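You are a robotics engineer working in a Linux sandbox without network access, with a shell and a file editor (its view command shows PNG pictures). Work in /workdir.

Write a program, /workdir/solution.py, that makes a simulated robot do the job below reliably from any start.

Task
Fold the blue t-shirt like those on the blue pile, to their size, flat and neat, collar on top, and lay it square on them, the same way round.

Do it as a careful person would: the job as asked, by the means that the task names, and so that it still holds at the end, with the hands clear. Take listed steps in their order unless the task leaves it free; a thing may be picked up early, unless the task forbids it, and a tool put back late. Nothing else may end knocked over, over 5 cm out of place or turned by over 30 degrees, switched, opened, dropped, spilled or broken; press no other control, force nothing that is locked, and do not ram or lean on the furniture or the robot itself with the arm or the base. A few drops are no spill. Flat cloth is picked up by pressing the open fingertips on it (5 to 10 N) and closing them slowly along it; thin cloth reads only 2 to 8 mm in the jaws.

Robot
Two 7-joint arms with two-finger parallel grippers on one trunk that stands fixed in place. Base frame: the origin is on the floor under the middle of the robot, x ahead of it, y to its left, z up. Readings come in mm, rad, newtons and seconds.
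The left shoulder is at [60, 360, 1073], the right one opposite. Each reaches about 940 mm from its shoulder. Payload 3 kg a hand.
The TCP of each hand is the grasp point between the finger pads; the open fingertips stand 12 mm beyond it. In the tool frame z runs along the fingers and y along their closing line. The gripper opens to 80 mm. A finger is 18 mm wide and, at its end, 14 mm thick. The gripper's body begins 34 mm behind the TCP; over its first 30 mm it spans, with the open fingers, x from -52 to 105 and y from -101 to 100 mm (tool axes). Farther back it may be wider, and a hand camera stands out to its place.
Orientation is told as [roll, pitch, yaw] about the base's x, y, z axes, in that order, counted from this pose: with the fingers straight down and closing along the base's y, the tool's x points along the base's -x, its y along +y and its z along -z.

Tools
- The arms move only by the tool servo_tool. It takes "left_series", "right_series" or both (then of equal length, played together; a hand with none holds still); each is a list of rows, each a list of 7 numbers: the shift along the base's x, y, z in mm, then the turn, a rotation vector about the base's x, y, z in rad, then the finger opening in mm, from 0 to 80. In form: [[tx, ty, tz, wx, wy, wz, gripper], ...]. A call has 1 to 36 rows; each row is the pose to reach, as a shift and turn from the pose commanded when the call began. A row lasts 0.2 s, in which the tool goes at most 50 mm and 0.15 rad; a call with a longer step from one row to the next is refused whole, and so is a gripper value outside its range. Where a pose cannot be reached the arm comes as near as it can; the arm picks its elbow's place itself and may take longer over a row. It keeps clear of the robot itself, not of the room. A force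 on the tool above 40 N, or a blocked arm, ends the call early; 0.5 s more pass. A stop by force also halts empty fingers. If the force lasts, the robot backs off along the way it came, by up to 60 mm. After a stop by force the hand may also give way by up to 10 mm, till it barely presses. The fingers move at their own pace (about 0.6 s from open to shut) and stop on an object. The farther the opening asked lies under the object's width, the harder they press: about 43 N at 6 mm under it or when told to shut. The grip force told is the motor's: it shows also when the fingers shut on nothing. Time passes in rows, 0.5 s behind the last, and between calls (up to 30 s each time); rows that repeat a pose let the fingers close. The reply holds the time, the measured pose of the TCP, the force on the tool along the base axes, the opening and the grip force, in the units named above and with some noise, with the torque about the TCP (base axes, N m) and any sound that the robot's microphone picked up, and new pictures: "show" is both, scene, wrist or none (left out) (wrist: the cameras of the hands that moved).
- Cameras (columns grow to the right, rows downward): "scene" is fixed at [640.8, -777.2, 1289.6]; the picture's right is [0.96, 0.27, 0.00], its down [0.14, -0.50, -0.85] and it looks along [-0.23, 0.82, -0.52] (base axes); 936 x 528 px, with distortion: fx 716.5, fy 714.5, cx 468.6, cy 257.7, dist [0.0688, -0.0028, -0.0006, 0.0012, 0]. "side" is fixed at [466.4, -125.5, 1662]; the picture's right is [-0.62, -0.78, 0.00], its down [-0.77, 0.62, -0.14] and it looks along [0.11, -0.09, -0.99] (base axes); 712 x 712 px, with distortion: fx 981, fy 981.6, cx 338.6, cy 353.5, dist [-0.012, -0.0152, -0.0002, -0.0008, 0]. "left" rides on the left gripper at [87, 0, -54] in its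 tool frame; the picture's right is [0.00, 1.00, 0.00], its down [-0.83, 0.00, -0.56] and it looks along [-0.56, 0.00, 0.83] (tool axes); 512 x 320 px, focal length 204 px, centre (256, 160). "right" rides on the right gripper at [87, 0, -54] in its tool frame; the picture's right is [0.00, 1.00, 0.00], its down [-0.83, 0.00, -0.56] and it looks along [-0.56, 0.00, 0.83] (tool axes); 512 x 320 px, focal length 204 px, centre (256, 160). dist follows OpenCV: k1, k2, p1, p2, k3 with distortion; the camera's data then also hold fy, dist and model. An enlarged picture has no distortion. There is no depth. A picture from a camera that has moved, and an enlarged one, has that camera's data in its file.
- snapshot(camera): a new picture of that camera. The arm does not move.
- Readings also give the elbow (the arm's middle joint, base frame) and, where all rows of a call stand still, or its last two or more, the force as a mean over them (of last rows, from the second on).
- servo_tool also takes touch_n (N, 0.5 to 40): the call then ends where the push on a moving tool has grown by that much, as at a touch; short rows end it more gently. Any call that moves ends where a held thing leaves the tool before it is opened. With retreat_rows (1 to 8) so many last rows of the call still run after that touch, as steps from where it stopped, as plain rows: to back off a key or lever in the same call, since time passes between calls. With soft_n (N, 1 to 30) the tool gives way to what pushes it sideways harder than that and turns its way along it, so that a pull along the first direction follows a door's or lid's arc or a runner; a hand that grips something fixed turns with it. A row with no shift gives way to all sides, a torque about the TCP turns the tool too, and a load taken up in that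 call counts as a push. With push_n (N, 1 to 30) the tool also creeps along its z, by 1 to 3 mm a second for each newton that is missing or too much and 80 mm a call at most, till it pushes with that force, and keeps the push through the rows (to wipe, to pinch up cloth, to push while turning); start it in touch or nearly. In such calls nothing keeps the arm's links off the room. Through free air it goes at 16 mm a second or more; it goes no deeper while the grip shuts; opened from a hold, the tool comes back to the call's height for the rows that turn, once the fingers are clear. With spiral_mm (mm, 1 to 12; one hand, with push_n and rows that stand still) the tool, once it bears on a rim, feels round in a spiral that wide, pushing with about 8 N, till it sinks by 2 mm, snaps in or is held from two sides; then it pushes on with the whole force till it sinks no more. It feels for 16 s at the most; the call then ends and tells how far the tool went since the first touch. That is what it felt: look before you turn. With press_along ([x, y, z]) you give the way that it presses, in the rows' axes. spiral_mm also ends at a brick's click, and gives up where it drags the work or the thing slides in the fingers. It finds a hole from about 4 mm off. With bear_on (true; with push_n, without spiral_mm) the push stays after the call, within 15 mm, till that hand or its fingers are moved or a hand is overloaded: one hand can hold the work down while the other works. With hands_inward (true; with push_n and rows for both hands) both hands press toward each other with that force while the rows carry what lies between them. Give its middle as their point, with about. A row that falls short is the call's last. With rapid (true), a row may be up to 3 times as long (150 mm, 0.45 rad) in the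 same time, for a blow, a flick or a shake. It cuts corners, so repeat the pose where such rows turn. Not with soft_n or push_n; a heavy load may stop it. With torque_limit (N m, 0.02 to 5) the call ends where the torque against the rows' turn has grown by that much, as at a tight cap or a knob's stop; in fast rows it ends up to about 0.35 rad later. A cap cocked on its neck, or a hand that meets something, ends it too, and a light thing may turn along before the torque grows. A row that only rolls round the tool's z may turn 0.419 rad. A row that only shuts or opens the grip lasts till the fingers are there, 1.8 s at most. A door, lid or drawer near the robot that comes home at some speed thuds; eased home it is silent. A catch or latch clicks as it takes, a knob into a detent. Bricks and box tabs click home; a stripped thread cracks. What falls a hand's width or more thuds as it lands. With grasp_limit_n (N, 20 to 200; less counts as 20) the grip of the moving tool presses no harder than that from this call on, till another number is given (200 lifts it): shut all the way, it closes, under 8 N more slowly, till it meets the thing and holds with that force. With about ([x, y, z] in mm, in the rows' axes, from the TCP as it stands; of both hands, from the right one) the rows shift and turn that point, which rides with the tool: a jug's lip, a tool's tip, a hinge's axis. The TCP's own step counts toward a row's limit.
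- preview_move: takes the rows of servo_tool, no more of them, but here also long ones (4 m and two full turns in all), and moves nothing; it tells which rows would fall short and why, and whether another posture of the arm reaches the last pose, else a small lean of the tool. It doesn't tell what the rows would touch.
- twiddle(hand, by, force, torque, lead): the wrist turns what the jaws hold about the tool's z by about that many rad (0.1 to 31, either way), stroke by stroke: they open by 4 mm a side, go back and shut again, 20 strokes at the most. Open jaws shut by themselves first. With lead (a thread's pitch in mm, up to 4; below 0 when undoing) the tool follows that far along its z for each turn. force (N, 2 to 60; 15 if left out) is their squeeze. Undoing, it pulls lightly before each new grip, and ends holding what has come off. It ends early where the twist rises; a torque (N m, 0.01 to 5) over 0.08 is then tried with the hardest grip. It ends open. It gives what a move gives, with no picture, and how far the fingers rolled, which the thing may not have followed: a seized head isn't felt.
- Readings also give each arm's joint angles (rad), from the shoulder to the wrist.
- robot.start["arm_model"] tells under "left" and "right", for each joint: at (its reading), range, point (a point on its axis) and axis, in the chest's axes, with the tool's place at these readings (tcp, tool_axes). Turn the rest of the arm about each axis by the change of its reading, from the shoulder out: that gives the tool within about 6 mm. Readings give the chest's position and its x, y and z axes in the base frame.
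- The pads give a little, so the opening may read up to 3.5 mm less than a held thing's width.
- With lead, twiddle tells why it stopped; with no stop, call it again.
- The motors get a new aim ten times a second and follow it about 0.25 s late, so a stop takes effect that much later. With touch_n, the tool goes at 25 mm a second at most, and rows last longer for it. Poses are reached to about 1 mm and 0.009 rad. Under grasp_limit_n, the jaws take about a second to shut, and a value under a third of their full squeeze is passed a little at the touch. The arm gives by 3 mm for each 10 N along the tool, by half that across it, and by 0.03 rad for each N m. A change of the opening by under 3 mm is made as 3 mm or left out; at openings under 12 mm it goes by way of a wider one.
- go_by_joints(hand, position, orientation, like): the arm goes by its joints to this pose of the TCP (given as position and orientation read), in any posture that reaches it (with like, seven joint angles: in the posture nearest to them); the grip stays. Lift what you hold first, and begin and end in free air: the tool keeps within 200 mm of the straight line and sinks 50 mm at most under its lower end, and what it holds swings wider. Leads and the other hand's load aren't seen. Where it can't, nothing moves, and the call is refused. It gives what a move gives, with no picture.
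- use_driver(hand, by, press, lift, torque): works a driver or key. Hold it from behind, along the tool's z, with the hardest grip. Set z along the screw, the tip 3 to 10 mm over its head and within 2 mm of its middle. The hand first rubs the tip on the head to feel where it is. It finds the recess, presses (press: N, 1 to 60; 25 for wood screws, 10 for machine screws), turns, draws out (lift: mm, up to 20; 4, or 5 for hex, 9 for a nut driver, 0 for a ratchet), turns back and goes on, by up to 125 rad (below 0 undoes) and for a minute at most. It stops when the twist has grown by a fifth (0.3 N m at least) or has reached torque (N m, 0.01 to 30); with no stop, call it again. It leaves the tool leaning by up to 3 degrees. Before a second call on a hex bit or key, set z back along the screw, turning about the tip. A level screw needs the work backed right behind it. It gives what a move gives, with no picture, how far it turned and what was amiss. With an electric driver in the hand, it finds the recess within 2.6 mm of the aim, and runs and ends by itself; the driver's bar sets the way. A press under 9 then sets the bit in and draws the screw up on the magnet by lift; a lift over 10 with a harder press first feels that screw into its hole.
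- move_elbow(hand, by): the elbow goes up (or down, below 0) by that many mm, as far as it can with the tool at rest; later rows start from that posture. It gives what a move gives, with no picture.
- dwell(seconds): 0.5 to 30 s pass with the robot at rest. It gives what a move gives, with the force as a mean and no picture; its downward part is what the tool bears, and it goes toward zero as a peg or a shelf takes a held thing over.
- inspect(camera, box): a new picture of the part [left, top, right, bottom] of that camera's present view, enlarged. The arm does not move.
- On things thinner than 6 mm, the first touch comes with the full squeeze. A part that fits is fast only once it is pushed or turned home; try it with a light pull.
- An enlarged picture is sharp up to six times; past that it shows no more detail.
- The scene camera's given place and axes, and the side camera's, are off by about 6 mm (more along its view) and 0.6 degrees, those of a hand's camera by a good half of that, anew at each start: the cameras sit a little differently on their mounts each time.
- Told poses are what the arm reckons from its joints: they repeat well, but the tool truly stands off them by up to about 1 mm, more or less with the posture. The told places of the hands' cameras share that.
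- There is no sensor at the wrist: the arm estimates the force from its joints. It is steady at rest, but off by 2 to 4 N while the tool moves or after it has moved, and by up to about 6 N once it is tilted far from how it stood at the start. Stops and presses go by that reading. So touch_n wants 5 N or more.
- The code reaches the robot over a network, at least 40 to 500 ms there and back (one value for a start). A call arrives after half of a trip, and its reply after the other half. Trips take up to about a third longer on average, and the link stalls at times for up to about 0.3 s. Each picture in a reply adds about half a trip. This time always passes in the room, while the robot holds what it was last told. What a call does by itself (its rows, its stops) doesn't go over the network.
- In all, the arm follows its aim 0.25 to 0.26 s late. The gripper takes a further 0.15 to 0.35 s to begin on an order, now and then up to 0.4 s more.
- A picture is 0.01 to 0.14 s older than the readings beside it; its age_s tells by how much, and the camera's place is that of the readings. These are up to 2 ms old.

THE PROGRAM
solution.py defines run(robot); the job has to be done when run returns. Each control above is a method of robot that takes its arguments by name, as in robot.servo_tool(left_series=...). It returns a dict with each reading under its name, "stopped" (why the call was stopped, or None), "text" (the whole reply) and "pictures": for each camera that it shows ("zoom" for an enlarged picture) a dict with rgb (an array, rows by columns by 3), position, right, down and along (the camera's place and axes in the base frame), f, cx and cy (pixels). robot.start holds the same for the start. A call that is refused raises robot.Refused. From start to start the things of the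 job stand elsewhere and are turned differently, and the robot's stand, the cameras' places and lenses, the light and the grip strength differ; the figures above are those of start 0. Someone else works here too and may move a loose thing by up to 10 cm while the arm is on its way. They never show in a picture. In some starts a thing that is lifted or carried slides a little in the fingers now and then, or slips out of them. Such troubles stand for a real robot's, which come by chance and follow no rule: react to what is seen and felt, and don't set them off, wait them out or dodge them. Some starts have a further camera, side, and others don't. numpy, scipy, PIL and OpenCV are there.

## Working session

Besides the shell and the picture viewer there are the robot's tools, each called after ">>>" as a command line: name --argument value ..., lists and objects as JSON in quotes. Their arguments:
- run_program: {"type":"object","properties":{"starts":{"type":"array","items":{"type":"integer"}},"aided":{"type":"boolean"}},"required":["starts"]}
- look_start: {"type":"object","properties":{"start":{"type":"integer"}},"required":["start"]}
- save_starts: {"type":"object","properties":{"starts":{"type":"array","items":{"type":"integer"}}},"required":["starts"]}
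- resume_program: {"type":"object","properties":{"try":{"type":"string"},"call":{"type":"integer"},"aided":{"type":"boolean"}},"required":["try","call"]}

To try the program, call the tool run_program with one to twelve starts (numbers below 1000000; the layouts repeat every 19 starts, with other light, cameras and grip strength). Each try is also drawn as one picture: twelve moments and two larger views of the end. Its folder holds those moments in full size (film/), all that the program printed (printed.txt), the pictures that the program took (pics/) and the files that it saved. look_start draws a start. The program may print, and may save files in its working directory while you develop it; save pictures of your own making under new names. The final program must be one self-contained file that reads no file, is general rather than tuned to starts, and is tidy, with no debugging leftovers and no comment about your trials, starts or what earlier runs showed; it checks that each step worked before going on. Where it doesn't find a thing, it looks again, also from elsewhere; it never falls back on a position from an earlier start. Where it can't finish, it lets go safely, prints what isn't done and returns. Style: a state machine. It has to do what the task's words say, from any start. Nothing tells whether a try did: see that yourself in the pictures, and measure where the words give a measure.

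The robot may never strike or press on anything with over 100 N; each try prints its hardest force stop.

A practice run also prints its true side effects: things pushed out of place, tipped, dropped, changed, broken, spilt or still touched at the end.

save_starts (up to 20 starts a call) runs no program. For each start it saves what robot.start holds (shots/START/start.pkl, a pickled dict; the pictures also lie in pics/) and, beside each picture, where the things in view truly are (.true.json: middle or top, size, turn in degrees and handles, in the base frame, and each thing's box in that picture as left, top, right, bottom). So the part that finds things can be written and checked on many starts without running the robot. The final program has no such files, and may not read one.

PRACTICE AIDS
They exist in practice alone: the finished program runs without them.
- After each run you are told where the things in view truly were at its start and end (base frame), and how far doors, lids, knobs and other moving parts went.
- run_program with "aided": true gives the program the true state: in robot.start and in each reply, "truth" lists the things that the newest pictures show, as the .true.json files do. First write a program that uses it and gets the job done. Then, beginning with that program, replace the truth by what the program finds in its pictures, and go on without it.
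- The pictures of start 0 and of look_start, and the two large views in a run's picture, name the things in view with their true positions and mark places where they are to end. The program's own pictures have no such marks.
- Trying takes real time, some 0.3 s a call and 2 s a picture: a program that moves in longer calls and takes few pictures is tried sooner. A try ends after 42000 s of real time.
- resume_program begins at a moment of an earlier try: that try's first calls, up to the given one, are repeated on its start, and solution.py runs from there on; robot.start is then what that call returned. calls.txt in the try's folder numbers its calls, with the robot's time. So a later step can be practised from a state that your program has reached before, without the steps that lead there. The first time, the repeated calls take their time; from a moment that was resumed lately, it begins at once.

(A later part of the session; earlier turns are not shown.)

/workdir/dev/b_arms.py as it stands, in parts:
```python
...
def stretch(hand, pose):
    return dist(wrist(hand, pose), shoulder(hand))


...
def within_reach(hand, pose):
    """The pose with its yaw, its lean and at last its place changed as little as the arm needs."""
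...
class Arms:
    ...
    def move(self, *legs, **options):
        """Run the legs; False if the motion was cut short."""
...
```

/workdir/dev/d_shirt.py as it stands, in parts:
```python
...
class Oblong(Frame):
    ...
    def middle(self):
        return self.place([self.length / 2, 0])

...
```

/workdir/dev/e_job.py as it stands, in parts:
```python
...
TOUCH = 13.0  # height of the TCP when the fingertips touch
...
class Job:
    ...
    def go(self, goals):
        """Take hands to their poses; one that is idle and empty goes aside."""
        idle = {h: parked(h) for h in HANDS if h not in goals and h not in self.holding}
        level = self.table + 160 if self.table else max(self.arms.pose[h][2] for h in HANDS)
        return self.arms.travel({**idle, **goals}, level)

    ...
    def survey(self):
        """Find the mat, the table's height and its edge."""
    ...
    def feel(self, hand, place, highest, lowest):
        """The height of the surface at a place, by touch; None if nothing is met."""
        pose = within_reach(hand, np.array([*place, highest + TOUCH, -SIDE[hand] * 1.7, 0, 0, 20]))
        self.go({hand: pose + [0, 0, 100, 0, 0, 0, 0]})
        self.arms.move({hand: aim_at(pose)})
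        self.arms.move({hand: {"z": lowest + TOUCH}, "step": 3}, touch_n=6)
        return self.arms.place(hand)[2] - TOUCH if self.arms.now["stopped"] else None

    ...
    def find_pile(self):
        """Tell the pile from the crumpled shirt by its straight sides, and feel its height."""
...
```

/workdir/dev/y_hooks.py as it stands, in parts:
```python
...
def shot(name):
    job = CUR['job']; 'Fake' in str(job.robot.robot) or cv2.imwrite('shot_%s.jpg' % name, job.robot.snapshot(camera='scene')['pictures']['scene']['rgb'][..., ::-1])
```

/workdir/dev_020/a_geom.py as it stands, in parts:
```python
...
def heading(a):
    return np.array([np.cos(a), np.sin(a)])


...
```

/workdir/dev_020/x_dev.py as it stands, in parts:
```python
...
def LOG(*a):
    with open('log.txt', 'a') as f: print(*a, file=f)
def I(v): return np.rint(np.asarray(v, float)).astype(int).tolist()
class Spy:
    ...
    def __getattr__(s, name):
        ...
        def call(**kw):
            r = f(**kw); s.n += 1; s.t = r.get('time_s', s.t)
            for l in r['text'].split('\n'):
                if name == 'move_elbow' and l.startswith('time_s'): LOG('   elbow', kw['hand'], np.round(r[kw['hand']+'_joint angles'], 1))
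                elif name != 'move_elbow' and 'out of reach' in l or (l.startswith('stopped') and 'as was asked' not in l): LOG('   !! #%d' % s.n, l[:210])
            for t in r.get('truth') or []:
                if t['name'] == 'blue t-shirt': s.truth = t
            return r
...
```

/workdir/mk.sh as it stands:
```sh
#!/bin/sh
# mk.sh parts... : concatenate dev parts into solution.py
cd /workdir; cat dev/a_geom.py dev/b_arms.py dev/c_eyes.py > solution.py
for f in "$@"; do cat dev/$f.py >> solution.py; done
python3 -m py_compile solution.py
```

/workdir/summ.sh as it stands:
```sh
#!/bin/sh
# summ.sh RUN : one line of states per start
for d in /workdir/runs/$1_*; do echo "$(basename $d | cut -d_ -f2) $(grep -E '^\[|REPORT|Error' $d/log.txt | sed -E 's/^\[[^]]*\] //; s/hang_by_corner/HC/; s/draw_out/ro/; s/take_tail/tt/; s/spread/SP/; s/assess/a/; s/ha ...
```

```bash
cd /workdir; ./summ.sh 021 6; echo; cat runs/021_start72/log.txt | cut -c1-260
```

```text
start57   a HC ro tt ro tt SP a HC ro tt ro tt SP a SP a SP a HC ro tt SP a HC ro  [6596/408 #142]
start58   a HC ro tt ro tt SP a SP a HEM LA a FS FS FS FH PUT check  [5655/391 #143]
start59   a HC ro tt ro tt SP a SP a HEM LA a FS FS FS FH PUT check  [5950/409 #140]
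start61   a HC ro tt ro tt SP a HEM LA a FS FS FS FH FH FH ANEW a SP recover a SP recover a SP a SP a SP  [6095/503 #171]
   !! #134 left hand out of reach, approached as far as the arm can: row 21 (row 21: the arm would meet the other arm; short by 24.0 mm and 0.052 rad)
   !! #135 left hand out of reach, approached as far as the arm can: row 5 (row 5: the arm would meet the other arm; short by 13.0 mm and 0.0 rad)
   !! #140 left hand out of reach, approached as far as the arm can: row 21 (row 21: the arm would meet the other arm; short by 13.0 mm and 0.017 rad)
   !! #141 left hand out of reach, approached as far as the arm can: row 5 (row 5: the arm would meet the other arm; short by 15.0 mm and 0.0 rad)
start64   a HC ro tt ro tt SP tt SP tt SP tt SP tt SP tt SP tt SP tt SP tt SP tt SP tt SP tt SP tt SP tt SP tt SP tt SP tt SP tt SP tt SP tt SP tt SP tt SP tt SP tt SP tt SP tt SP tt SP tt SP tt SP tt SP tt SP tt SP tt SP tt SP tt SP tt SP tt SP  [6592/352 #260]
   !! #45 left hand out of reach, approached as far as the arm can: row 4 (row 4: the arm would meet the other arm; short by 12.0 mm and 0.035 rad)
   !! #51 left hand out of reach, approached as far as the arm can: row 4 (row 4: the arm would meet the other arm; short by 11.0 mm and 0.035 rad)
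   !! #57 left hand out of reach, approached as far as the arm can: row 5 (row 5: the arm would meet the other arm; short by 36.0 mm and 0.105 rad)
   !! #63 left hand out of reach, approached as far as the arm can: row 4 (row 4: the arm would meet the other arm; short by 11.0 mm and 0.035 rad)
   !! #69 left hand out of reach, approached as far as the arm can: row 4 (row 4: the arm would meet the other arm; short by 11.0 mm and 0.035 rad)
   !! #75 left hand out of reach, approached as far as the arm can: row 4 (row 4: the arm would meet the other arm; short by 10.0 mm and 0.035 rad)
start65   a HC ro tt ro tt SP a SP a SP a HC ro tt ro a HC ro tt ro tt SP a HEM LA a FS  [6353/446 #151]
   !! #96 right hand out of reach, approached as far as the arm can: row 21 (row 21: joint 1 at its end (1 is at the shoulder); short by 11.0 mm and 0.07 rad)
start66   a HC ro tt ro tt SP a HEM LA a FS FS FS FH PUT ANEW a HC ro tt ro tt SP a SP  [6390/432 #159]
   !! #108 stopped in row 7 (right hand): the force on the tool passed its limit at 40 N (the readings are from after the stop); the commanded pose is now the measured on
   !! #109 stopped in row 6 (right hand): the force on the tool passed its limit at 47 N (the readings are from after the stop); the commanded pose is now the measured on
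start68   a HC ro tt ro tt SP a SP a HEM LA a FS FS FS FH PUT check  [6003/409 #138]
start69   a HC ro tt ro tt SP a SP a HEM LA a FS FS FS FH PUT check  [6341/428 #143]
start72   a HC ro tt ro tt SP a SP a SP a HEM LA a FS FS FS FS FH FH PUT  [5918/439 #159]
   !! #18 stopped in row 19 (left hand): the force on the tool passed its limit at 40 N (the readings are from after the stop); the commanded pose is now the measured one
   !! #72 stopped in row 7 (left hand): the force on the tool passed its limit at 106 N (the readings are from after the stop); the commanded pose is now the measured one
   !! #74 stopped in row 8 (left hand): the force on the tool passed its limit at 40 N (the readings are from after the stop); the commanded pose is now the measured one
   !! #145 stopped in row 6 (left hand): the arm was blocked (arm near the other arm); the commanded pose is now the measured one
start73   a HC ro tt ro tt SP a SP a SP a HC ro tt ro tt SP a SP a SP a HC ro tt SP  [6351/435 #155]
   !! #148 stopped in row 9 (right hand): the force on the tool passed its limit at 40 N (the readings are from after the stop); the commanded pose is now the measured on
start74   a HC ro tt ro tt SP recover a HC ro tt ro tt SP a SP a HEM SIDE a HEM  [6077/383 #125]

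[0/0 #0] survey
[14/18 #7] find_pile
   pile ([476, 301], '-89.4', [178, 214], '0.93') top 779 table 739 edge 231
   !! #18 stopped in row 19 (left hand): the force on the tool passed its limit at 40 N (the readings are from after the stop); the commanded pose is now the measured one
   pile ([477, 301], '-89.4', [179, 216], '0.93') top 777 table 739 edge 231
[29/36 #18] assess
   look 3 area 31 gear None ([[428, -12, 743], [471, 33, 742], [520, -22, 741], [390, 121, 741], [501, 74, 742]], 0.22, 805.0)
[35/40 #22] hang_by_corner
[35/40 #22] draw_out
   pinch {'r': ([390, 102, 757], 7.8, [-0.6, 0.0, -0.0], 0.3)}
   spot [320, -156] 0.70
[511/71 #28] take_tail
   look 4 area 52 gear None ([[360, -149, 741], [529, -33, 741], [586, 97, 741], [311, -162, 861], [420, 5, 744]], 0.35, 870.0)
   let go {'r': ([320, -156, 799], 4.8)}
[678/79 #34] draw_out
   pinch {'r': ([580, 87, 755], 4.8, [3.4, -0.0, -0.0], 0.6)}
   spot [320, -156] 0.70
[1017/103 #40] take_tail
   look 5 area 43 gear None ([[574, 85, 742], [502, -28, 742], [314, -161, 861], [645, 64, 741], [448, -71, 741]], 0.3, 874.0)
[1117/107 #44] spread
   pinch {'l': ([629, 65, 757], 7.7, [-2.9, -0.0, -0.0], 0.2)}
   spot [352, -30] 0.10
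   spot [342, -30] 0.10
[1882/136 #51] assess
   let go {'r': ([362, -239, 773], 4.8), 'l': ([321, 179, 764], 4.2)}
   look 6 area 77 gear [332, 10] ([[438, 205, 763], [554, -20, 742], [350, -245, 753], [320, 196, 751], [449, -20, 747]], 0.55, 774.0)
[1995/144 #56] spread
   pinch {'l': ([312, 190, 756], 4.1, [-0.8, -0.1, 0.1], 0.5), 'r': ([530, -18, 755], 7.6, [2.4, -0.0, 0.0], 0.1)}
   spot [352, -30] 0.10
   spot [352, -30] 0.10
[2700/179 #64] assess
   let go {'r': ([374, -254, 816], 3.6), 'l': ([330, 194, 804], 3.9)}
   look 7 area 85 gear None ([[530, -42, 751], [374, -277, 742], [603, -131, 750], [272, 187, 754], [491, 101, 743]], 0.57, 784.0)
[2743/185 #69] spread
   !! #72 stopped in row 7 (left hand): the force on the tool passed its limit at 106 N (the readings are from after the stop); the commanded pose is now the measured one
   !! #74 stopped in row 8 (left hand): the force on the tool passed its limit at 40 N (the readings are from after the stop); the commanded pose is now the measured one
   pinch {'l': ([280, 181, 755], 3.4, [-1.2, -0.2, 0.4], 0.6), 'r': ([584, -123, 757], 3.9, [2.4, 0.1, -0.1], 0.0)}
   spot [352, -30] 0.10
   spot [352, -30] 0.10
[3230/216 #78] assess
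   let go {'r': ([374, -254, 816], 3.9), 'l': ([330, 194, 805], 3.4)}
   look 8 area 105 gear None ([[581, 158, 742], [642, -152, 742], [378, -276, 752], [312, 199, 741], [415, -32, 749]], 0.71, 766.0)
   flat False fit 0.09 None
   P hem 8
[3267/222 #83] hang_by_hem
   pinch {'l': ([570, 147, 755], 2.7, [-1.4, 0.0, -0.0], 0.0), 'r': ([625, -134, 755], 3.5, [1.8, -0.0, 0.0], 0.1)}
   spot [362, -20] 0.00
[3665/251 #92] lay_away
[3724/254 #93] assess
   let go {'r': ([780, -162, 761], 3.4), 'l': ([780, 122, 761], 2.5)}
   look 9 area 139 gear None ([[792, 131, 742], [799, -183, 745], [503, -194, 743], [493, 130, 741], [379, -26, 742]], 0.92, 769.0)
   flat True fit 0.82 ([357, -26], np.float64(0.01))
[3835/266 #98] fold_sides
   P along 320
   P cone 8
   pinch {'l': ([675, 126, 755], 2.4, [-3.1, -0.0, -0.0], 0.1)}
   let go {'l': ([668, 19, 764], 2.4)}
   pinch {'r': ([680, -168, 755], 2.5, [3.2, -0.0, -0.0], -0.1)}
   let go {'r': ([671, -63, 764], 2.5)}
   look 10 area 102 gear None ([[759, 91, 742], [737, -161, 742], [529, -161, 742], [521, 111, 741], [388, -22, 742]], 0.68, 777.0)
[4226/308 #114] fold_sides
   pinch {'r': ([726, -136, 756], 3.6, [3.2, -0.0, -0.0], -0.2)}
   let go {'r': ([717, -94, 764], 3.5)}
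   look 11 area 98 gear None ([[758, 95, 742], [730, -121, 742], [529, -161, 742], [521, 111, 741], [388, -22, 742]], 0.67, 776.0)
[4608/338 #124] fold_sides
   elbow right [-0.1 -0.4 -0.4  2.2 -0.1  1.3 -2.3]
   pinch {'l': ([480, 147, 755], 2.4, [-3.1, -0.0, -0.0], 0.1)}
   let go {'l': ([483, -6, 764], 2.2)}
   pinch {'l': ([482, -171, 754], 3.8, [-3.1, -0.0, -0.0], 0.2)}
   let go {'l': ([481, -65, 764], 3.8)}
   look 12 area 78 gear None ([[758, 95, 742], [731, -123, 742], [524, -75, 764], [515, 27, 761], [388, -20, 742]], 0.54, 773.0)
[5212/384 #141] fold_sides
[5212/384 #141] fold_in_half
   oblong L 435 W 198 B 215 fill 0.92 [367, -33] 0.06 90/-87 96/-97 100/-102 98/-100 96/-91 92/-106 99/-85 gear False
   P broad 60
   !! #145 stopped in row 6 (left hand): the arm was blocked (arm near the other arm); the commanded pose is now the measured one
   pinch {'l': ([393, 51, 757], 0.0, [-1.5, 0.0, -0.3], 0.6), 'r': ([403, -110, 756], 0.0, [1.6, -0.0, 0.3], 0.7)}
   let go {'r': ([403, -110, 756], 0.0), 'l': ([393, 51, 757], 0.0)}
   elbow right [ 0.6 -0.4  0.3  2.2 -0.4  1.  -2.1]
   look 13 area 81 gear None ([[762, 93, 742], [730, -126, 742], [521, -67, 767], [507, 33, 761], [383, -21, 742]], 0.55, 775.0)
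[5496/412 #152] fold_in_half
   oblong L 437 W 207 B 226 fill 0.90 [365, -29] 0.06 87/-89 98/-99 105/-104 109/-103 99/-96 87/-117 89/-85 gear False
   pinch {'l': ([405, 57, 755], 2.0, [-1.5, 0.0, -0.3], 0.5), 'r': ([419, -108, 757], 3.1, [1.7, -0.0, 0.3], 0.6)}
   let go {'l': ([780, 84, 777], 2.0), 'r': ([791, -88, 777], 3.1)}
[5918/439 #159] put_on_pile
   pile ([477, 301], '-89.8', [179, 216], '0.94') top 777 table 739 edge 231
   look 15 area 41 gear [679, 8] ([[764, 89, 742], [727, -132, 742], [744, -52, 747], [672, 79, 751], [812, -2, 752]], 0.28, 786.0)
   oblong L 231 W 205 B 223 fill 0.87 [591, -11] -0.02 103/-104 103/-96 102/-100 99/-113 102/-106 92/-92 93/-78 gear [87, 20]
   P deep 14
   pinch {'l': ([611, 67, 761], 7.7, [-1.5, 0.0, -0.3], 0.2), 'r': ([627, -92, 763], 7.4, [1.7, -0.0, 0.3], 0.5)}
   let go {'l': ([380, 383, 803], 7.4), 'r': ([381, 217, 803], 7.0)}
   truth [[539, 360, 808], [524, 195, 788], [511, 266, 789], [458, 377, 792], [577, 309, 785]] {'centre': [467.0, 295.0, 796.0], 'corners': [[379.0, 406.0, 789.0], [379.0, 198.0, 789.0], [568.0, 201.0, 790.0], [558.0, 394.0, 794.0]], 'top_z': 820.0, 'lies_open
```

```bash
cd /workdir; ls runs/021_start72 | head -50; sed -n '10,20p;66,78p;142,148p' runs/021_start72/calls.txt | cut -c1-600; echo; sed -n '104,112p' runs/021_start66/calls.txt | cut -c1-500; grep -n -A12 'fold_in_half' runs/021_start66/log.txt | cut -c1-250; sed -n '144,150p' runs/021_start73/calls.txt | cut -c1-500; tail -12 runs/021_start73/log.txt | cut -c1-250
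```

```text
calls.txt
face_91_left.jpg
face_92_right.jpg
film
film.png
log.txt
pics
printed.txt
solution.py
top_01_start.jpg
top_02_start.jpg
top_03_start.jpg
top_04_draw_out.jpg
top_05_draw_out.jpg
top_06_spread.jpg
top_07_spread.jpg
top_08_spread.jpg
top_09_hang_by_hem.jpg
top_10_fold_sides.jpg
top_11_fold_sides.jpg
top_12_fold_sides.jpg
top_13_fold_in_half.jpg
top_14_fold_in_half.jpg
top_15_fold_in_half.jpg
10 23.2 s inspect
11 23.4 s inspect
12 26.0 s servo_tool
13 26.1 s snapshot
14 26.3 s inspect
15 26.5 s inspect
16 29.8 s servo_tool
17 31.1 s servo_tool
18 35.5 s servo_tool
19 40.0 s servo_tool
20 40.2 s snapshot
66 185.2 s servo_tool
67 185.3 s snapshot
68 185.5 s inspect
69 185.7 s inspect
70 189.8 s servo_tool
71 190.7 s servo_tool
72 194.1 s servo_tool
73 197.6 s servo_tool
74 201.6 s servo_tool
75 203.8 s servo_tool
76 207.9 s servo_tool
77 209.3 s servo_tool
78 215.5 s servo_tool
142 389.7 s servo_tool
143 391.3 s servo_tool
144 394.7 s servo_tool
145 398.5 s servo_tool
146 402.7 s servo_tool
147 405.7 s servo_tool
148 410.3 s servo_tool

104 281.8 s inspect
105 286.7 s servo_tool
106 288.0 s servo_tool
107 291.4 s servo_tool
108 295.8 s servo_tool
109 298.4 s servo_tool
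110 301.4 s servo_tool
111 307.5 s servo_tool
112 310.1 s servo_tool
52:[3748/282 #104] fold_in_half
53-   oblong L 436 W 203 B 224 fill 0.93 [377, -32] 0.01 84/-88 93/-96 102/-101 107/-103 102/-100 96/-99 91/-104 gear False
54-   P broad 60
55-   !! #108 stopped in row 7 (right hand): the force on the tool passed its limit at 40 N (the readings are from after the stop); the commanded pose is now the measured one
56-   !! #109 stopped in row 6 (right hand): the force on the tool passed its limit at 47 N (the readings are from after the stop); the commanded pose is now the measured one
57-   pinch {'l': ([432, 51, 757], 1.4, [-1.7, -0.0, -0.3], 0.4), 'r': ([408, -116, 755], 3.4, [1.5, 0.0, 0.3], 0.7)}
58-   let go {'l': ([802, 56, 778], 1.4), 'r': ([803, -115, 778], 3.4)}
59-[4216/310 #112] put_on_pile
60-   pile ([630, 296], '-63.2', [179, 216], '0.93') top 779 table 740 edge 338
61-   look 11 area 43 gear [702, -12] ([[796, -5, 758], [752, -148, 751], [757, -110, 756], [714, 110, 744], [825, -32, 742]], 0.31, 787.0)
62-   oblong L 229 W 209 B 257 fill 0.90 [615, -30] 0.01 110/-103 135/-100 138/-101 112/-118 92/-110 86/-103 59/-86 gear [88, 16]
63-[4240/320 #120] begin_anew
64-[4240/320 #120] assess
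144 406.7 s inspect
145 410.8 s servo_tool
146 411.7 s servo_tool
147 415.2 s servo_tool
148 418.6 s servo_tool
149 420.2 s servo_tool
150 428.7 s servo_tool
   !! #148 stopped in row 9 (right hand): the force on the tool passed its limit at 40 N (the readings are from after the stop); the commanded pose is now the measured one
   pinch {'r': ([412, -574, 754], 3.6, [1.4, -0.0, -0.2], -0.4)}
   spot [436, -566] 1.20
[6239/430 #151] take_tail
   look 14 area 49 gear None ([[430, -582, 864], [448, -420, 749], [551, -270, 741], [589, -303, 751], [550, -235, 748]], 0.3, 887.0)
[6351/435 #155] spread
   elbow left [ 0.6  0.9  0.4  1.4 -0.3  1.  -1.7]
   pinch {'l': ([540, -196, 754], 4.2, [-2.7, -0.0, -0.0], 0.3)}
   spot [373, -356] 0.10
   spot [373, -356] 0.10
   let go {'r': ([414, -577, 769], 3.6), 'l': ([369, -130, 765], 4.2)}
   truth [[422, -573, 752], [568, -417, 742], [446, -121, 741], [552, -318, 745], [382, -141, 749]] {'centre': [415.0, -307.0, 749.0], 'corners': [[326.0, -115.0, 741.0], [386.0, -558.0, 753.0], [581.0, -401.0, 744.0], [458.0, -122.0, 749.0]], 'top_z
```

```bash
cd /workdir; cat fake.py; cat offl.py; cat synth.py
```

```text
# kinematic stand-in: python3 fake.py RUNDIR view numbers...   (views are shown in turn after each pinch)
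import sys, glob, os, pickle, cv2, numpy as np
from scipy.spatial.transform import Rotation as R
D = os.path.abspath(sys.argv[1]); seq = [int(a) for a in sys.argv[2:]]
os.makedirs('/tmp/fk', exist_ok=True); os.chdir('/tmp/fk'); os.system('rm -f /tmp/fk/*')
G = {}; exec(open('/workdir/solution.py').read(), G)
DOWN = np.diag([-1., 1, -1])
class Fake:
    class Refused(Exception): pass
    def __init__(s):
        s.p = {'left': np.array([478., 82, 1003]), 'right': np.array([375., -393, 1009])}; s.R = {h: np.eye(3) for h in s.p}; s.g = {h: 80. for h in s.p}
        s.t = 0; s.k = 0; s.mingap = 999; s.start = s.reply()
    def pose(s, h):
        ax = s.R[h] @ DOWN; lean = G['unit'](ax[:2, 2]) * np.arccos(np.clip(-ax[2, 2], -1, 1))
        sp = R.from_rotvec([lean[1], -lean[0], 0]).as_matrix().T @ ax @ DOWN
        return np.array([*s.p[h], G['angle'](sp[:2, 0]), *lean, 0])
    def reply(s, stopped=None):
        r = dict(time_s=s.t, stopped=stopped, text='', pictures={})
        for h in s.p:
            r[h+'_position'] = s.p[h].tolist(); r[h+'_orientation'] = R.from_matrix(s.R[h]).as_euler('xyz').tolist(); r[h+'_grip_width'] = max(s.g[h], 3.)
            r[h+'_elbow'] = G['balls'](h, s.pose(h))[-1, :3]; r[h+'_joint angles'] = [0]*7; r[h+'_contact_force'] = [0, 0, 0]
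        return r
    def servo_tool(s, show=None, touch_n=None, push_n=None, rapid=False, **kw):
        ser = {h: np.array(kw[h+'_series']) for h in s.p if h+'_series' in kw}; p0 = dict(s.p); R0 = dict(s.R); m = 3 if rapid else 1
        if push_n: s.k = min(s.k+1, len(seq)-1)
        for h, a in ser.items():
            assert len(a) <= 36
            st = np.linalg.norm(np.diff(np.vstack([[0]*3, a[:, :3]]), axis=0), axis=1).max(); assert st <= 50*m, ('step', st)
            rs = R.from_rotvec(np.vstack([[0]*3, a[:, 3:6]])); assert (rs[1:]*rs[:-1].inv()).magnitude().max() <= .15*m, 'turn'
        for k in range(len(next(iter(ser.values())))):
            s.t += .2
            for h, a in ser.items():
                s.p[h] = p0[h] + a[k, :3]; s.R[h] = R.from_rotvec(a[k, 3:6]).as_matrix() @ R0[h]; s.g[h] = a[k, 6]
                st = G['stretch'](h, s.pose(h))
                if not 255 < st < 712: G['LOG']('   ?? reach', h, s.p[h].round(), round(st))
            gp = G['gap'](*(G['balls'](h, s.pose(h)) for h in s.p))
            if gp < 10: G['LOG']('   ?? gap', round(gp), s.p['left'].round(), s.p['right'].round())
            if touch_n:
                for h in ser:
                    fl = 753 + (16 if G['CUR']['state'] in ('find_pile', 'check', 'lay_again') else 0)
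                    if s.p[h][2] < fl: s.p[h][2] = fl; return s.reply('touch')
                if len(ser) == 2 and np.linalg.norm(s.p['left']-s.p['right']) > float(os.environ.get('SPAN', 500)): return s.reply('touch')
        s.t += .7
        return s.reply()
    def pic(s, cam, box, zoom):
        ax = s.R[cam] @ DOWN; pos = s.p[cam] + ax @ [87, 0, -54]; rt = ax @ [0, 1, 0]; dn = ax @ [-.83, 0, -.56]; al = ax @ [-.56, 0, .83]
        dn /= np.linalg.norm(dn); al /= np.linalg.norm(al)
        f = 204*zoom; cx = (256-box[0])*zoom; cy = (160-box[1])*zoom
        u, v = np.meshgrid(np.arange((box[2]-box[0])*zoom)+.5, np.arange((box[3]-box[1])*zoom)+.5)
        ray = al + ((u-cx)/f)[..., None]*rt + ((v-cy)/f)[..., None]*dn; P = pos + ray*((743-pos[2])/np.minimum(ray[..., 2:], -1e-3))
        im = cv2.imread(glob.glob(D+'/top_%02d_*' % seq[s.k])[0])[..., ::-1].copy(); im[im.max(2) < 8] = 120
        return dict(rgb=cv2.remap(im, ((600-P[..., 1])/1.5).astype('f4'), ((1150-P[..., 0])/1.5).astype('f4'), 1, borderValue=(120,)*3), position=pos, right=rt, down=dn, along=al, f=f, cx=cx, cy=cy)
    def snapshot(s, camera): return {**s.reply(), 'pictures': {camera: s.pic(camera, [0, 0, 512, 320], 1)}}
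    def inspect(s, camera, box): return {**s.reply(), 'pictures': {'zoom': s.pic(camera, box, 3)}}
    def move_elbow(s, **k): return s.reply()
G['MOST_LIFTS'] = len(seq); J = G['Job']; fs = J.find_spot; spots = []
def spy(s, fp, *a):
    f = fs(s, fp, *a); spots.append((G['CUR']['state'], f.place(fp))); return f
J.find_spot = spy
G['run'](Fake()); print(open('log.txt').read())
out = []
for name, pts in spots:
    im = cv2.imread(glob.glob(D+'/top_03_*')[0])
    for r, c in zip(*G['cell'](pts)): cv2.circle(im, (int(c), int(r)), 4, (0, 0, 255), -1)
    cv2.putText(im, name, (150, 150), 0, 1.2, (255, 255, 255), 2); out.append(cv2.resize(im[100:660, 100:900], (330, 231), interpolation=cv2.INTER_AREA))
pickle.dump(out, open('/tmp/spots_%s.pkl' % os.path.basename(D), 'wb'))
# offline helpers: load the program's parts and rebuild Views from saved top views
import sys, glob, re, cv2, numpy as np
src = ''.join(open('/workdir/dev/%s.py' % n).read() for n in ('a_geom', 'b_arms', 'c_eyes', 'd_shirt', 'e_job', 'f_fold'))
exec(src)
def load(f, z=743):
    rgb = cv2.imread(f)[..., ::-1].copy(); rgb[rgb.max(2) < 8] = 0
    pic = dict(rgb=rgb, position=[FAR - 350*CELL, LEFT - 500*CELL, z + 1000.], right=[0, -1, 0], down=[-1, 0, 0], along=[0, 0, -1], f=1000/CELL, cx=500.5, cy=350.5)
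    return View([pic], z)
exec(open('/workdir/offl.py').read())
import os,shutil
src,x,y,d=sys.argv[1],*map(float,sys.argv[2:5]); os.makedirs('/tmp/syn',exist_ok=True); os.system('rm -f /tmp/syn/*')
f=glob.glob(src+'/top_03*')[0]; im=cv2.imread(f); v=load(f); shutil.copy(f,'/tmp/syn/top_03_a.jpg'); shutil.copy(src+'/log.txt','/tmp/syn')
bl=blobs(v.blue,4000); b=min(bl[:2],key=lambda m:GRID[m][:,1].mean()); col=np.median(im[b],0); im[grown(b,25)]=np.median(im[v.green],0)
F=Frame([x,y],d); O=OUTLINE.copy(); O[:,1]=np.clip(O[:,1],-205,205); C=O.copy(); C[C[:,0]>400,1]*=.5
for k,o in ((4,O),(5,C),(6,[[26,-92],[0,-52],[16,0],[0,52],[26,92],[427,92],[427,-92]]),(7,[[150,-92],[150,92],[380,92],[380,-92]])):
    a=im.copy(); a[filled(F.place(o))]=col
    if k==7: a[np.linalg.norm(GRID-F.place([230,15]),axis=2)<38]=(30,170,200)
    cv2.imwrite('/tmp/syn/top_%02d_a.jpg'%k,a)
```

```bash
cd /workdir; N=5 W=370 python3 fold.py 021 61 66 72 58; grep -h -E 'oblong|P along|P cone|CHECK' runs/021_start{58,59,61,66,68,69}/log.txt | cut -c1-200
```

```text
   P along 340
   P cone 8
   oblong L 436 W 204 B 214 fill 0.92 [378, -223] 0.05 87/-95 92/-99 98/-102 108/-103 105/-105 101/-95 92/-89 gear False
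   oblong L 231 W 211 B 217 fill 0.88 [507, -218] -0.04 108/-106 106/-107 106/-103 105/-101 103/-99 102/-77 96/-76 gear [86, 37]
   P along 320
   P cone 0
   oblong L 436 W 193 B 224 fill 0.93 [381, -57] 0.00 77/-83 94/-92 105/-96 101/-99 94/-98 95/-94 92/-100 gear False
   oblong L 224 W 197 B 218 fill 0.92 [604, -55] 0.00 103/-98 100/-97 98/-99 99/-99 98/-115 99/-98 84/-86 gear [90, 6]
   P along 320
   P cone 0
   oblong L 432 W 191 B 234 fill 0.94 [397, -186] -0.04 80/-85 89/-96 97/-97 104/-95 96/-89 92/-115 86/-114 gear False
   oblong L 430 W 194 B 236 fill 0.94 [394, -185] -0.04 81/-86 91/-98 101/-97 106/-96 96/-90 91/-116 86/-114 gear False
   oblong L 433 W 195 B 237 fill 0.93 [384, -186] -0.04 79/-88 91/-99 101/-98 106/-97 97/-90 92/-114 87/-115 gear False
   P along 340
   P cone 0
   oblong L 436 W 203 B 224 fill 0.93 [377, -32] 0.01 84/-88 93/-96 102/-101 107/-103 102/-100 96/-99 91/-104 gear False
   oblong L 229 W 209 B 257 fill 0.90 [615, -30] 0.01 110/-103 135/-100 138/-101 112/-118 92/-110 86/-103 59/-86 gear [88, 16]
   P along 340
   P cone 0
   oblong L 435 W 198 B 223 fill 0.95 [455, -246] 0.05 88/-91 91/-100 95/-100 102/-100 105/-97 98/-93 92/-107 gear False
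   oblong L 246 W 199 B 234 fill 0.91 [537, -250] 0.06 99/-98 107/-99 100/-117 90/-126 85/-106 92/-80 93/-77 gear [97, 27]
   CHECK along [-20, -5] across [24, 0] gear [-2, 26]
   P along 360
   P cone 8
   oblong L 439 W 212 B 222 fill 0.92 [498, -160] 0.08 90/-98 102/-105 108/-110 112/-108 105/-103 97/-96 88/-94 gear False
   oblong L 222 W 215 B 229 fill 0.87 [570, -156] 0.07 105/-110 117/-108 111/-105 103/-102 100/-97 95/-93 82/-92 gear [76, 12]
   CHECK along [-1, 2] across [20, 37] gear [-3, -10]
```

View /workdir/v/a.jpg

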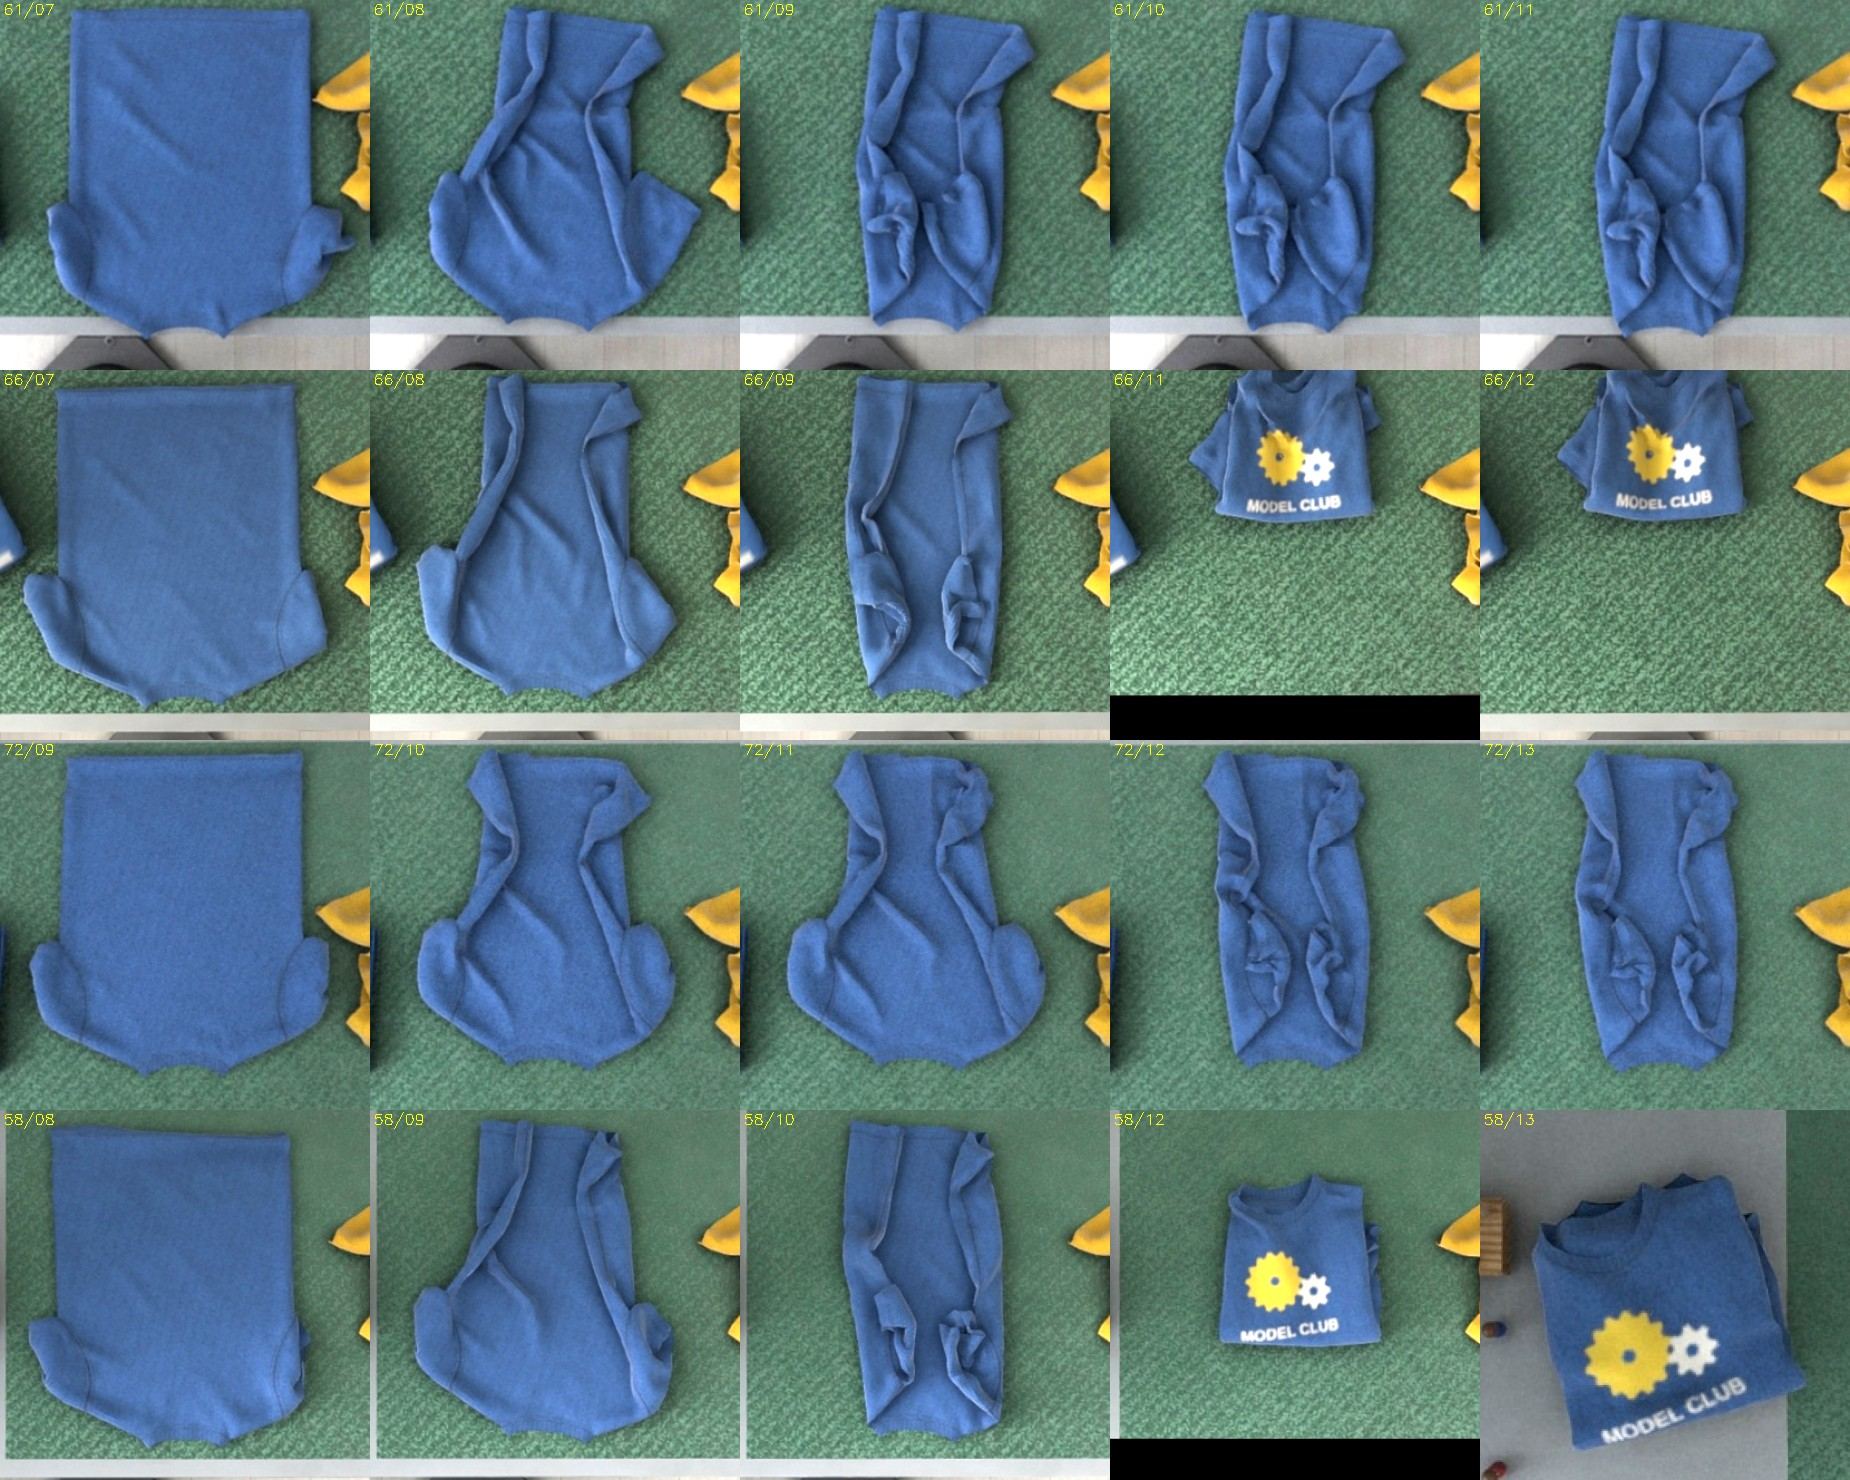

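```bash
cd /workdir; grep -h -A3 'fold_in_half' runs/021_start{58,59,61,68,69}/log.txt | grep -E 'pinch|oblong|let go' | cut -c1-200; ls runs/021_start72/film runs/021_start72/pics | head -40; cat runs/021_start72/printed.txt | tail -5; sed -n '1,60p' runs/021_start64/log.txt | cut -c1-220 | tail -32
```

```text
   oblong L 436 W 204 B 214 fill 0.92 [378, -223] 0.05 87/-95 92/-99 98/-102 108/-103 105/-105 101/-95 92/-89 gear False
   pinch {'l': ([411, -138, 756], 2.0, [-1.6, 0.0, -0.3], 0.2), 'r': ([414, -304, 758], 6.3, [1.6, -0.0, 0.3], -0.5)}
   oblong L 436 W 193 B 224 fill 0.93 [381, -57] 0.00 77/-83 94/-92 105/-96 101/-99 94/-98 95/-94 92/-100 gear False
   pinch {'l': ([437, 21, 757], 3.5, [-1.7, -0.0, -0.3], 0.3), 'r': ([420, -134, 756], 2.6, [1.5, 0.0, 0.3], 0.7)}
   oblong L 432 W 191 B 234 fill 0.94 [397, -186] -0.04 80/-85 89/-96 97/-97 104/-95 96/-89 92/-115 86/-114 gear False
   pinch {'l': ([431, -111, 756], 0.0, [-1.6, -0.0, -0.3], 0.3), 'r': ([430, -265, 758], 6.3, [1.6, 0.0, 0.3], -0.6)}
   oblong L 430 W 194 B 236 fill 0.94 [394, -185] -0.04 81/-86 91/-98 101/-97 106/-96 96/-90 91/-116 86/-114 gear False
   pinch {'l': ([443, -109, 756], 0.0, [-1.6, -0.0, -0.3], 0.3), 'r': ([438, -266, 758], 2.3, [1.5, 0.0, 0.3], -0.6)}
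   let go {'l': ([443, -109, 756], 0.0), 'r': ([438, -266, 758], 2.3)}
   oblong L 433 W 195 B 237 fill 0.93 [384, -186] -0.04 79/-88 91/-99 101/-98 106/-97 97/-90 92/-114 87/-115 gear False
   pinch {'l': ([449, -112, 756], 0.0, [-1.6, -0.0, -0.3], 0.3), 'r': ([443, -268, 758], 3.0, [1.5, 0.0, 0.3], -0.6)}
   let go {'l': ([449, -112, 756], 0.0), 'r': ([443, -268, 758], 3.0)}
   oblong L 435 W 198 B 223 fill 0.95 [455, -246] 0.05 88/-91 91/-100 95/-100 102/-100 105/-97 98/-93 92/-107 gear False
   pinch {'l': ([478, -166, 758], 2.0, [-1.5, 0.0, -0.3], 0.3), 'r': ([493, -324, 756], 3.2, [1.7, -0.0, 0.3], 0.2)}
   oblong L 439 W 212 B 222 fill 0.92 [498, -160] 0.08 90/-98 102/-105 108/-110 112/-108 105/-103 97/-96 88/-94 gear False
   pinch {'l': ([535, -70, 756], 1.3, [-1.6, 0.0, -0.3], 0.3), 'r': ([537, -246, 758], 2.4, [1.6, -0.0, 0.3], -0.4)}
runs/021_start72/film:
00_0s.png
01_30s.png
02_48s.png
03_84s.png
04_107s.png
05_144s.png
06_179s.png
07_227s.png
08_271s.png
09_349s.png
10_412s.png
11_493s.png

runs/021_start72/pics:
000_left.json
000_left.png
000_right.json
000_right.png
000_scene.json
000_scene.png
000_side.json
000_side.png
003_right.json
003_right.png
005_right.json
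005_right.png
012_left.json
012_left.png
013_zoom.json
013_zoom.png
014_zoom.json
014_zoom.png
016_left.json
016_left.png
017_zoom.json
017_zoom.png
018_zoom.json
018_zoom.png
025_right.json
   let go {'l': ([495, -224, 1090], 68.0)}
[1429/121 #52] take_tail
   look 7 area 28 gear None ([[569, -274, 742], [496, -431, 834], [475, -442, 841], [479, -335, 741], [470, -435, 865]], 0.21, 874.0)
[1478/122 #56] spread
   !! #57 left hand out of reach, approached as far as the arm can: row 5 (row 5: the arm would meet the other arm; short by 36.0 mm and 0.105 rad)
   pinch {'l': ([495, -224, 1091], 65.7, [-4.2, 0.2, -0.4], -0.0)}
   let go {'l': ([495, -224, 1091], 65.7)}
[1614/129 #58] take_tail
   look 8 area 28 gear None ([[569, -274, 742], [496, -431, 834], [475, -442, 841], [479, -335, 741], [470, -435, 865]], 0.21, 874.0)
[1664/130 #62] spread
   !! #63 left hand out of reach, approached as far as the arm can: row 4 (row 4: the arm would meet the other arm; short by 11.0 mm and 0.035 rad)
   pinch {'l': ([494, -224, 1092], 68.0, [-4.2, 0.2, -0.3], 0.0)}
   let go {'l': ([494, -224, 1092], 68.0)}
[1768/135 #64] take_tail
   look 9 area 28 gear None ([[569, -274, 742], [496, -431, 834], [475, -442, 841], [479, -335, 741], [470, -435, 865]], 0.21, 874.0)
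[1820/137 #68] spread
   !! #69 left hand out of reach, approached as far as the arm can: row 4 (row 4: the arm would meet the other arm; short by 11.0 mm and 0.035 rad)
   pinch {'l': ([495, -224, 1090], 68.0, [-4.2, 0.2, -0.3], 0.0)}
   let go {'l': ([495, -224, 1090], 68.0)}
[1918/142 #70] take_tail
   look 10 area 28 gear None ([[569, -274, 742], [496, -431, 834], [475, -442, 841], [479, -335, 741], [470, -435, 865]], 0.21, 874.0)
[1967/143 #74] spread
   !! #75 left hand out of reach, approached as far as the arm can: row 4 (row 4: the arm would meet the other arm; short by 10.0 mm and 0.035 rad)
   pinch {'l': ([495, -224, 1090], 68.0, [-4.1, 0.2, -0.3], 0.0)}
   let go {'l': ([495, -224, 1090], 68.0)}
[2060/148 #76] take_tail
   look 11 area 28 gear None ([[569, -274, 742], [496, -431, 834], [475, -442, 841], [479, -335, 741], [470, -435, 865]], 0.21, 874.0)
[2107/150 #80] spread
   !! #81 left hand out of reach, approached as far as the arm can: row 4 (row 4: the arm would meet the other arm; short by 12.0 mm and 0.035 rad)
   pinch {'l': ([494, -223, 1091], 68.0, [-4.2, 0.2, -0.4], 0.0)}
   let go {'l': ([494, -223, 1091], 68.0)}
[2204/155 #82] take_tail
```

```bash
cd /workdir; cp -r dev dev_021; python3 - <<'E'
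import re
s=open('dev/x_dev.py').read()
s=s.replace("""            for t in r.get('truth') or []:""","""            if 'passed its limit' in r['text'] or 'blocked' in r['text'] or 'would meet' in r['text']:
                LOG('      ', {k: r[k] for k in r if k.split('_', 1)[-1] in ('position', 'orientation', 'contact_force', 'torque', 'joint angles', 'elbow', 'grip_width')}, {k: v for k, v in kw.items() if 'series' not in k})
            for t in r.get('truth') or []:""")
open('dev/x_dev.py','w').write(s)
E
cat > dev/z_exp.py <<'E'
def FIRST(job):
    def test():
        job.survey(); job.find_pile(); arms = job.arms
        def show(tag, h):
            r = arms.now; LOG('  ', tag, '#%d' % job.robot.n, h, r[h+'_position'], 'F', r[h+'_contact_force'], 'T', r[h+'_torque'], 'q', r[h+'_joint angles'], 'el', I(r[h+'_elbow']), str(r['stopped'])[:90])
        show('pile', 'left')
        for h, xy, yaw, lean in (('left', (280, 181), -1.2, -0.4), ('left', (280, 181), -1.2, -0.6), ('left', (280, 170), -1.2, 0), ('left', (312, 170), -0.8, -0.2), ('right', (408, -116), 1.5, 0.3), ('right', (400, -150), 1.5, 0.0)):
            pose = within_reach(h, np.array([*xy, job.table + TOUCH + 2, yaw, *(lean * heading(yaw)), 40.0])); LOG('pose', np.round(pose, 2), 'stretch', stretch(h, pose))
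            job.go({h: pose + 110 * np.eye(7)[2]}); arms.move({h: {'z': pose[2] + 65}}); show('above', h)
            arms.move({h: {'z': pose[2] - 3}, 'step': 10}, touch_n=5); show('touch', h); shot('t%d' % job.robot.n)
            arms.move({h: {}, 'rows': 4}, {h: {'grip': 0}, 'rows': 5}, {h: {}, 'rows': 2}, push_n=7); show('push', h)
            arms.move({h: {'grip': 30}, 'rows': 3}, {h: {'z': pose[2] + 60}})
        for k in range(3):
            LOG('feel', job.feel('left', job.pile.middle(), job.table + 85, job.table + 8)); show('feel', 'left')
    return test
E
./mk.sh d_shirt e_job f_fold x_dev y_hooks z_exp
```

```text
(no output)
```

>>> run_program --starts '[72]' --aided true

```text
start 72: the program ran to its end; ended at 144 s after 64 calls; force stops 3, the hardest at 52 N; side effects: none; picture: runs/022_start72/film.png
truly, at the start (base frame, mm): blue t-shirt middle [469.0, 26.0, 762.0], its own corners (two of the hem, then the upper outer ends) [[428.0, -12.0, 743.0], [471.0, 33.0, 742.0], [520.0, -22.0, 741.0], [390.0, 121.0, 741.0]], the middle of its top edge [501.0, 74.0, 742.0], 22% lying open; yellow cloth middle [505.0, -317.0, 761.0], its own corners [[440.0, -256.0, 741.0], [394.0, -318.0, 761.0], [612.0, -394.0, 743.0], [551.0, -206.0, 743.0]], 24% lying open; folded blue t-shirt middle [473.0, 300.0, 771.0], turned -90.0 degrees; wing strut middle [590.0, 525.0, 792.0], turned -90.0 degrees; folded blue t-shirt middle [483.0, 303.0, 750.0], turned -93.0 degrees; wing strut middle [590.0, 563.0, 792.0], turned -90.0 degrees; wing strut middle [590.0, 601.0, 792.0], turned -90.0 degrees; wooden propeller middle [544.0, 582.0, 768.0], turned -90.0 degrees; strut block middle [568.0, 582.0, 755.0], turned -90.0 degrees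; wing strut middle [590.0, 639.0, 792.0], turned -90.0 degrees
truly, at the end (base frame, mm): blue t-shirt middle [469.0, 26.0, 762.0], its own corners (two of the hem, then the upper outer ends) [[428.0, -12.0, 743.0], [471.0, 33.0, 742.0], [520.0, -22.0, 741.0], [390.0, 121.0, 741.0]], the middle of its top edge [501.0, 74.0, 742.0], 22% lying open; wing strut middle [590.0, 601.0, 792.0], turned -90.0 degrees; wooden propeller middle [544.0, 582.0, 768.0], turned -90.0 degrees; wing strut middle [590.0, 563.0, 792.0], turned -90.0 degrees; wing strut middle [590.0, 639.0, 792.0], turned -90.0 degrees; brass sleeve middle [478.0, 582.0, 762.0], turned -90.0 degrees; brass sleeve middle [478.0, 632.0, 762.0], turned -90.0 degrees; wing strut middle [590.0, 525.0, 792.0], turned -90.0 degrees; blue pilot middle [478.0, 522.0, 758.0], turned -90.0 degrees; wing thumb nut middle [408.0, 572.0, 746.0], turned -90.0 degrees; wing thumb nut middle [408.0, 632.0, 746.0], turned -90.0 degrees; red tail fin middle [328.0, 612.0, 768.0], turned -82.0 degrees; red pilot middle [338.0, 522.0, 758.0], turned -90.0 degrees; strut block middle [568.0, 582.0, 755.0], turned -90.0 degrees
```

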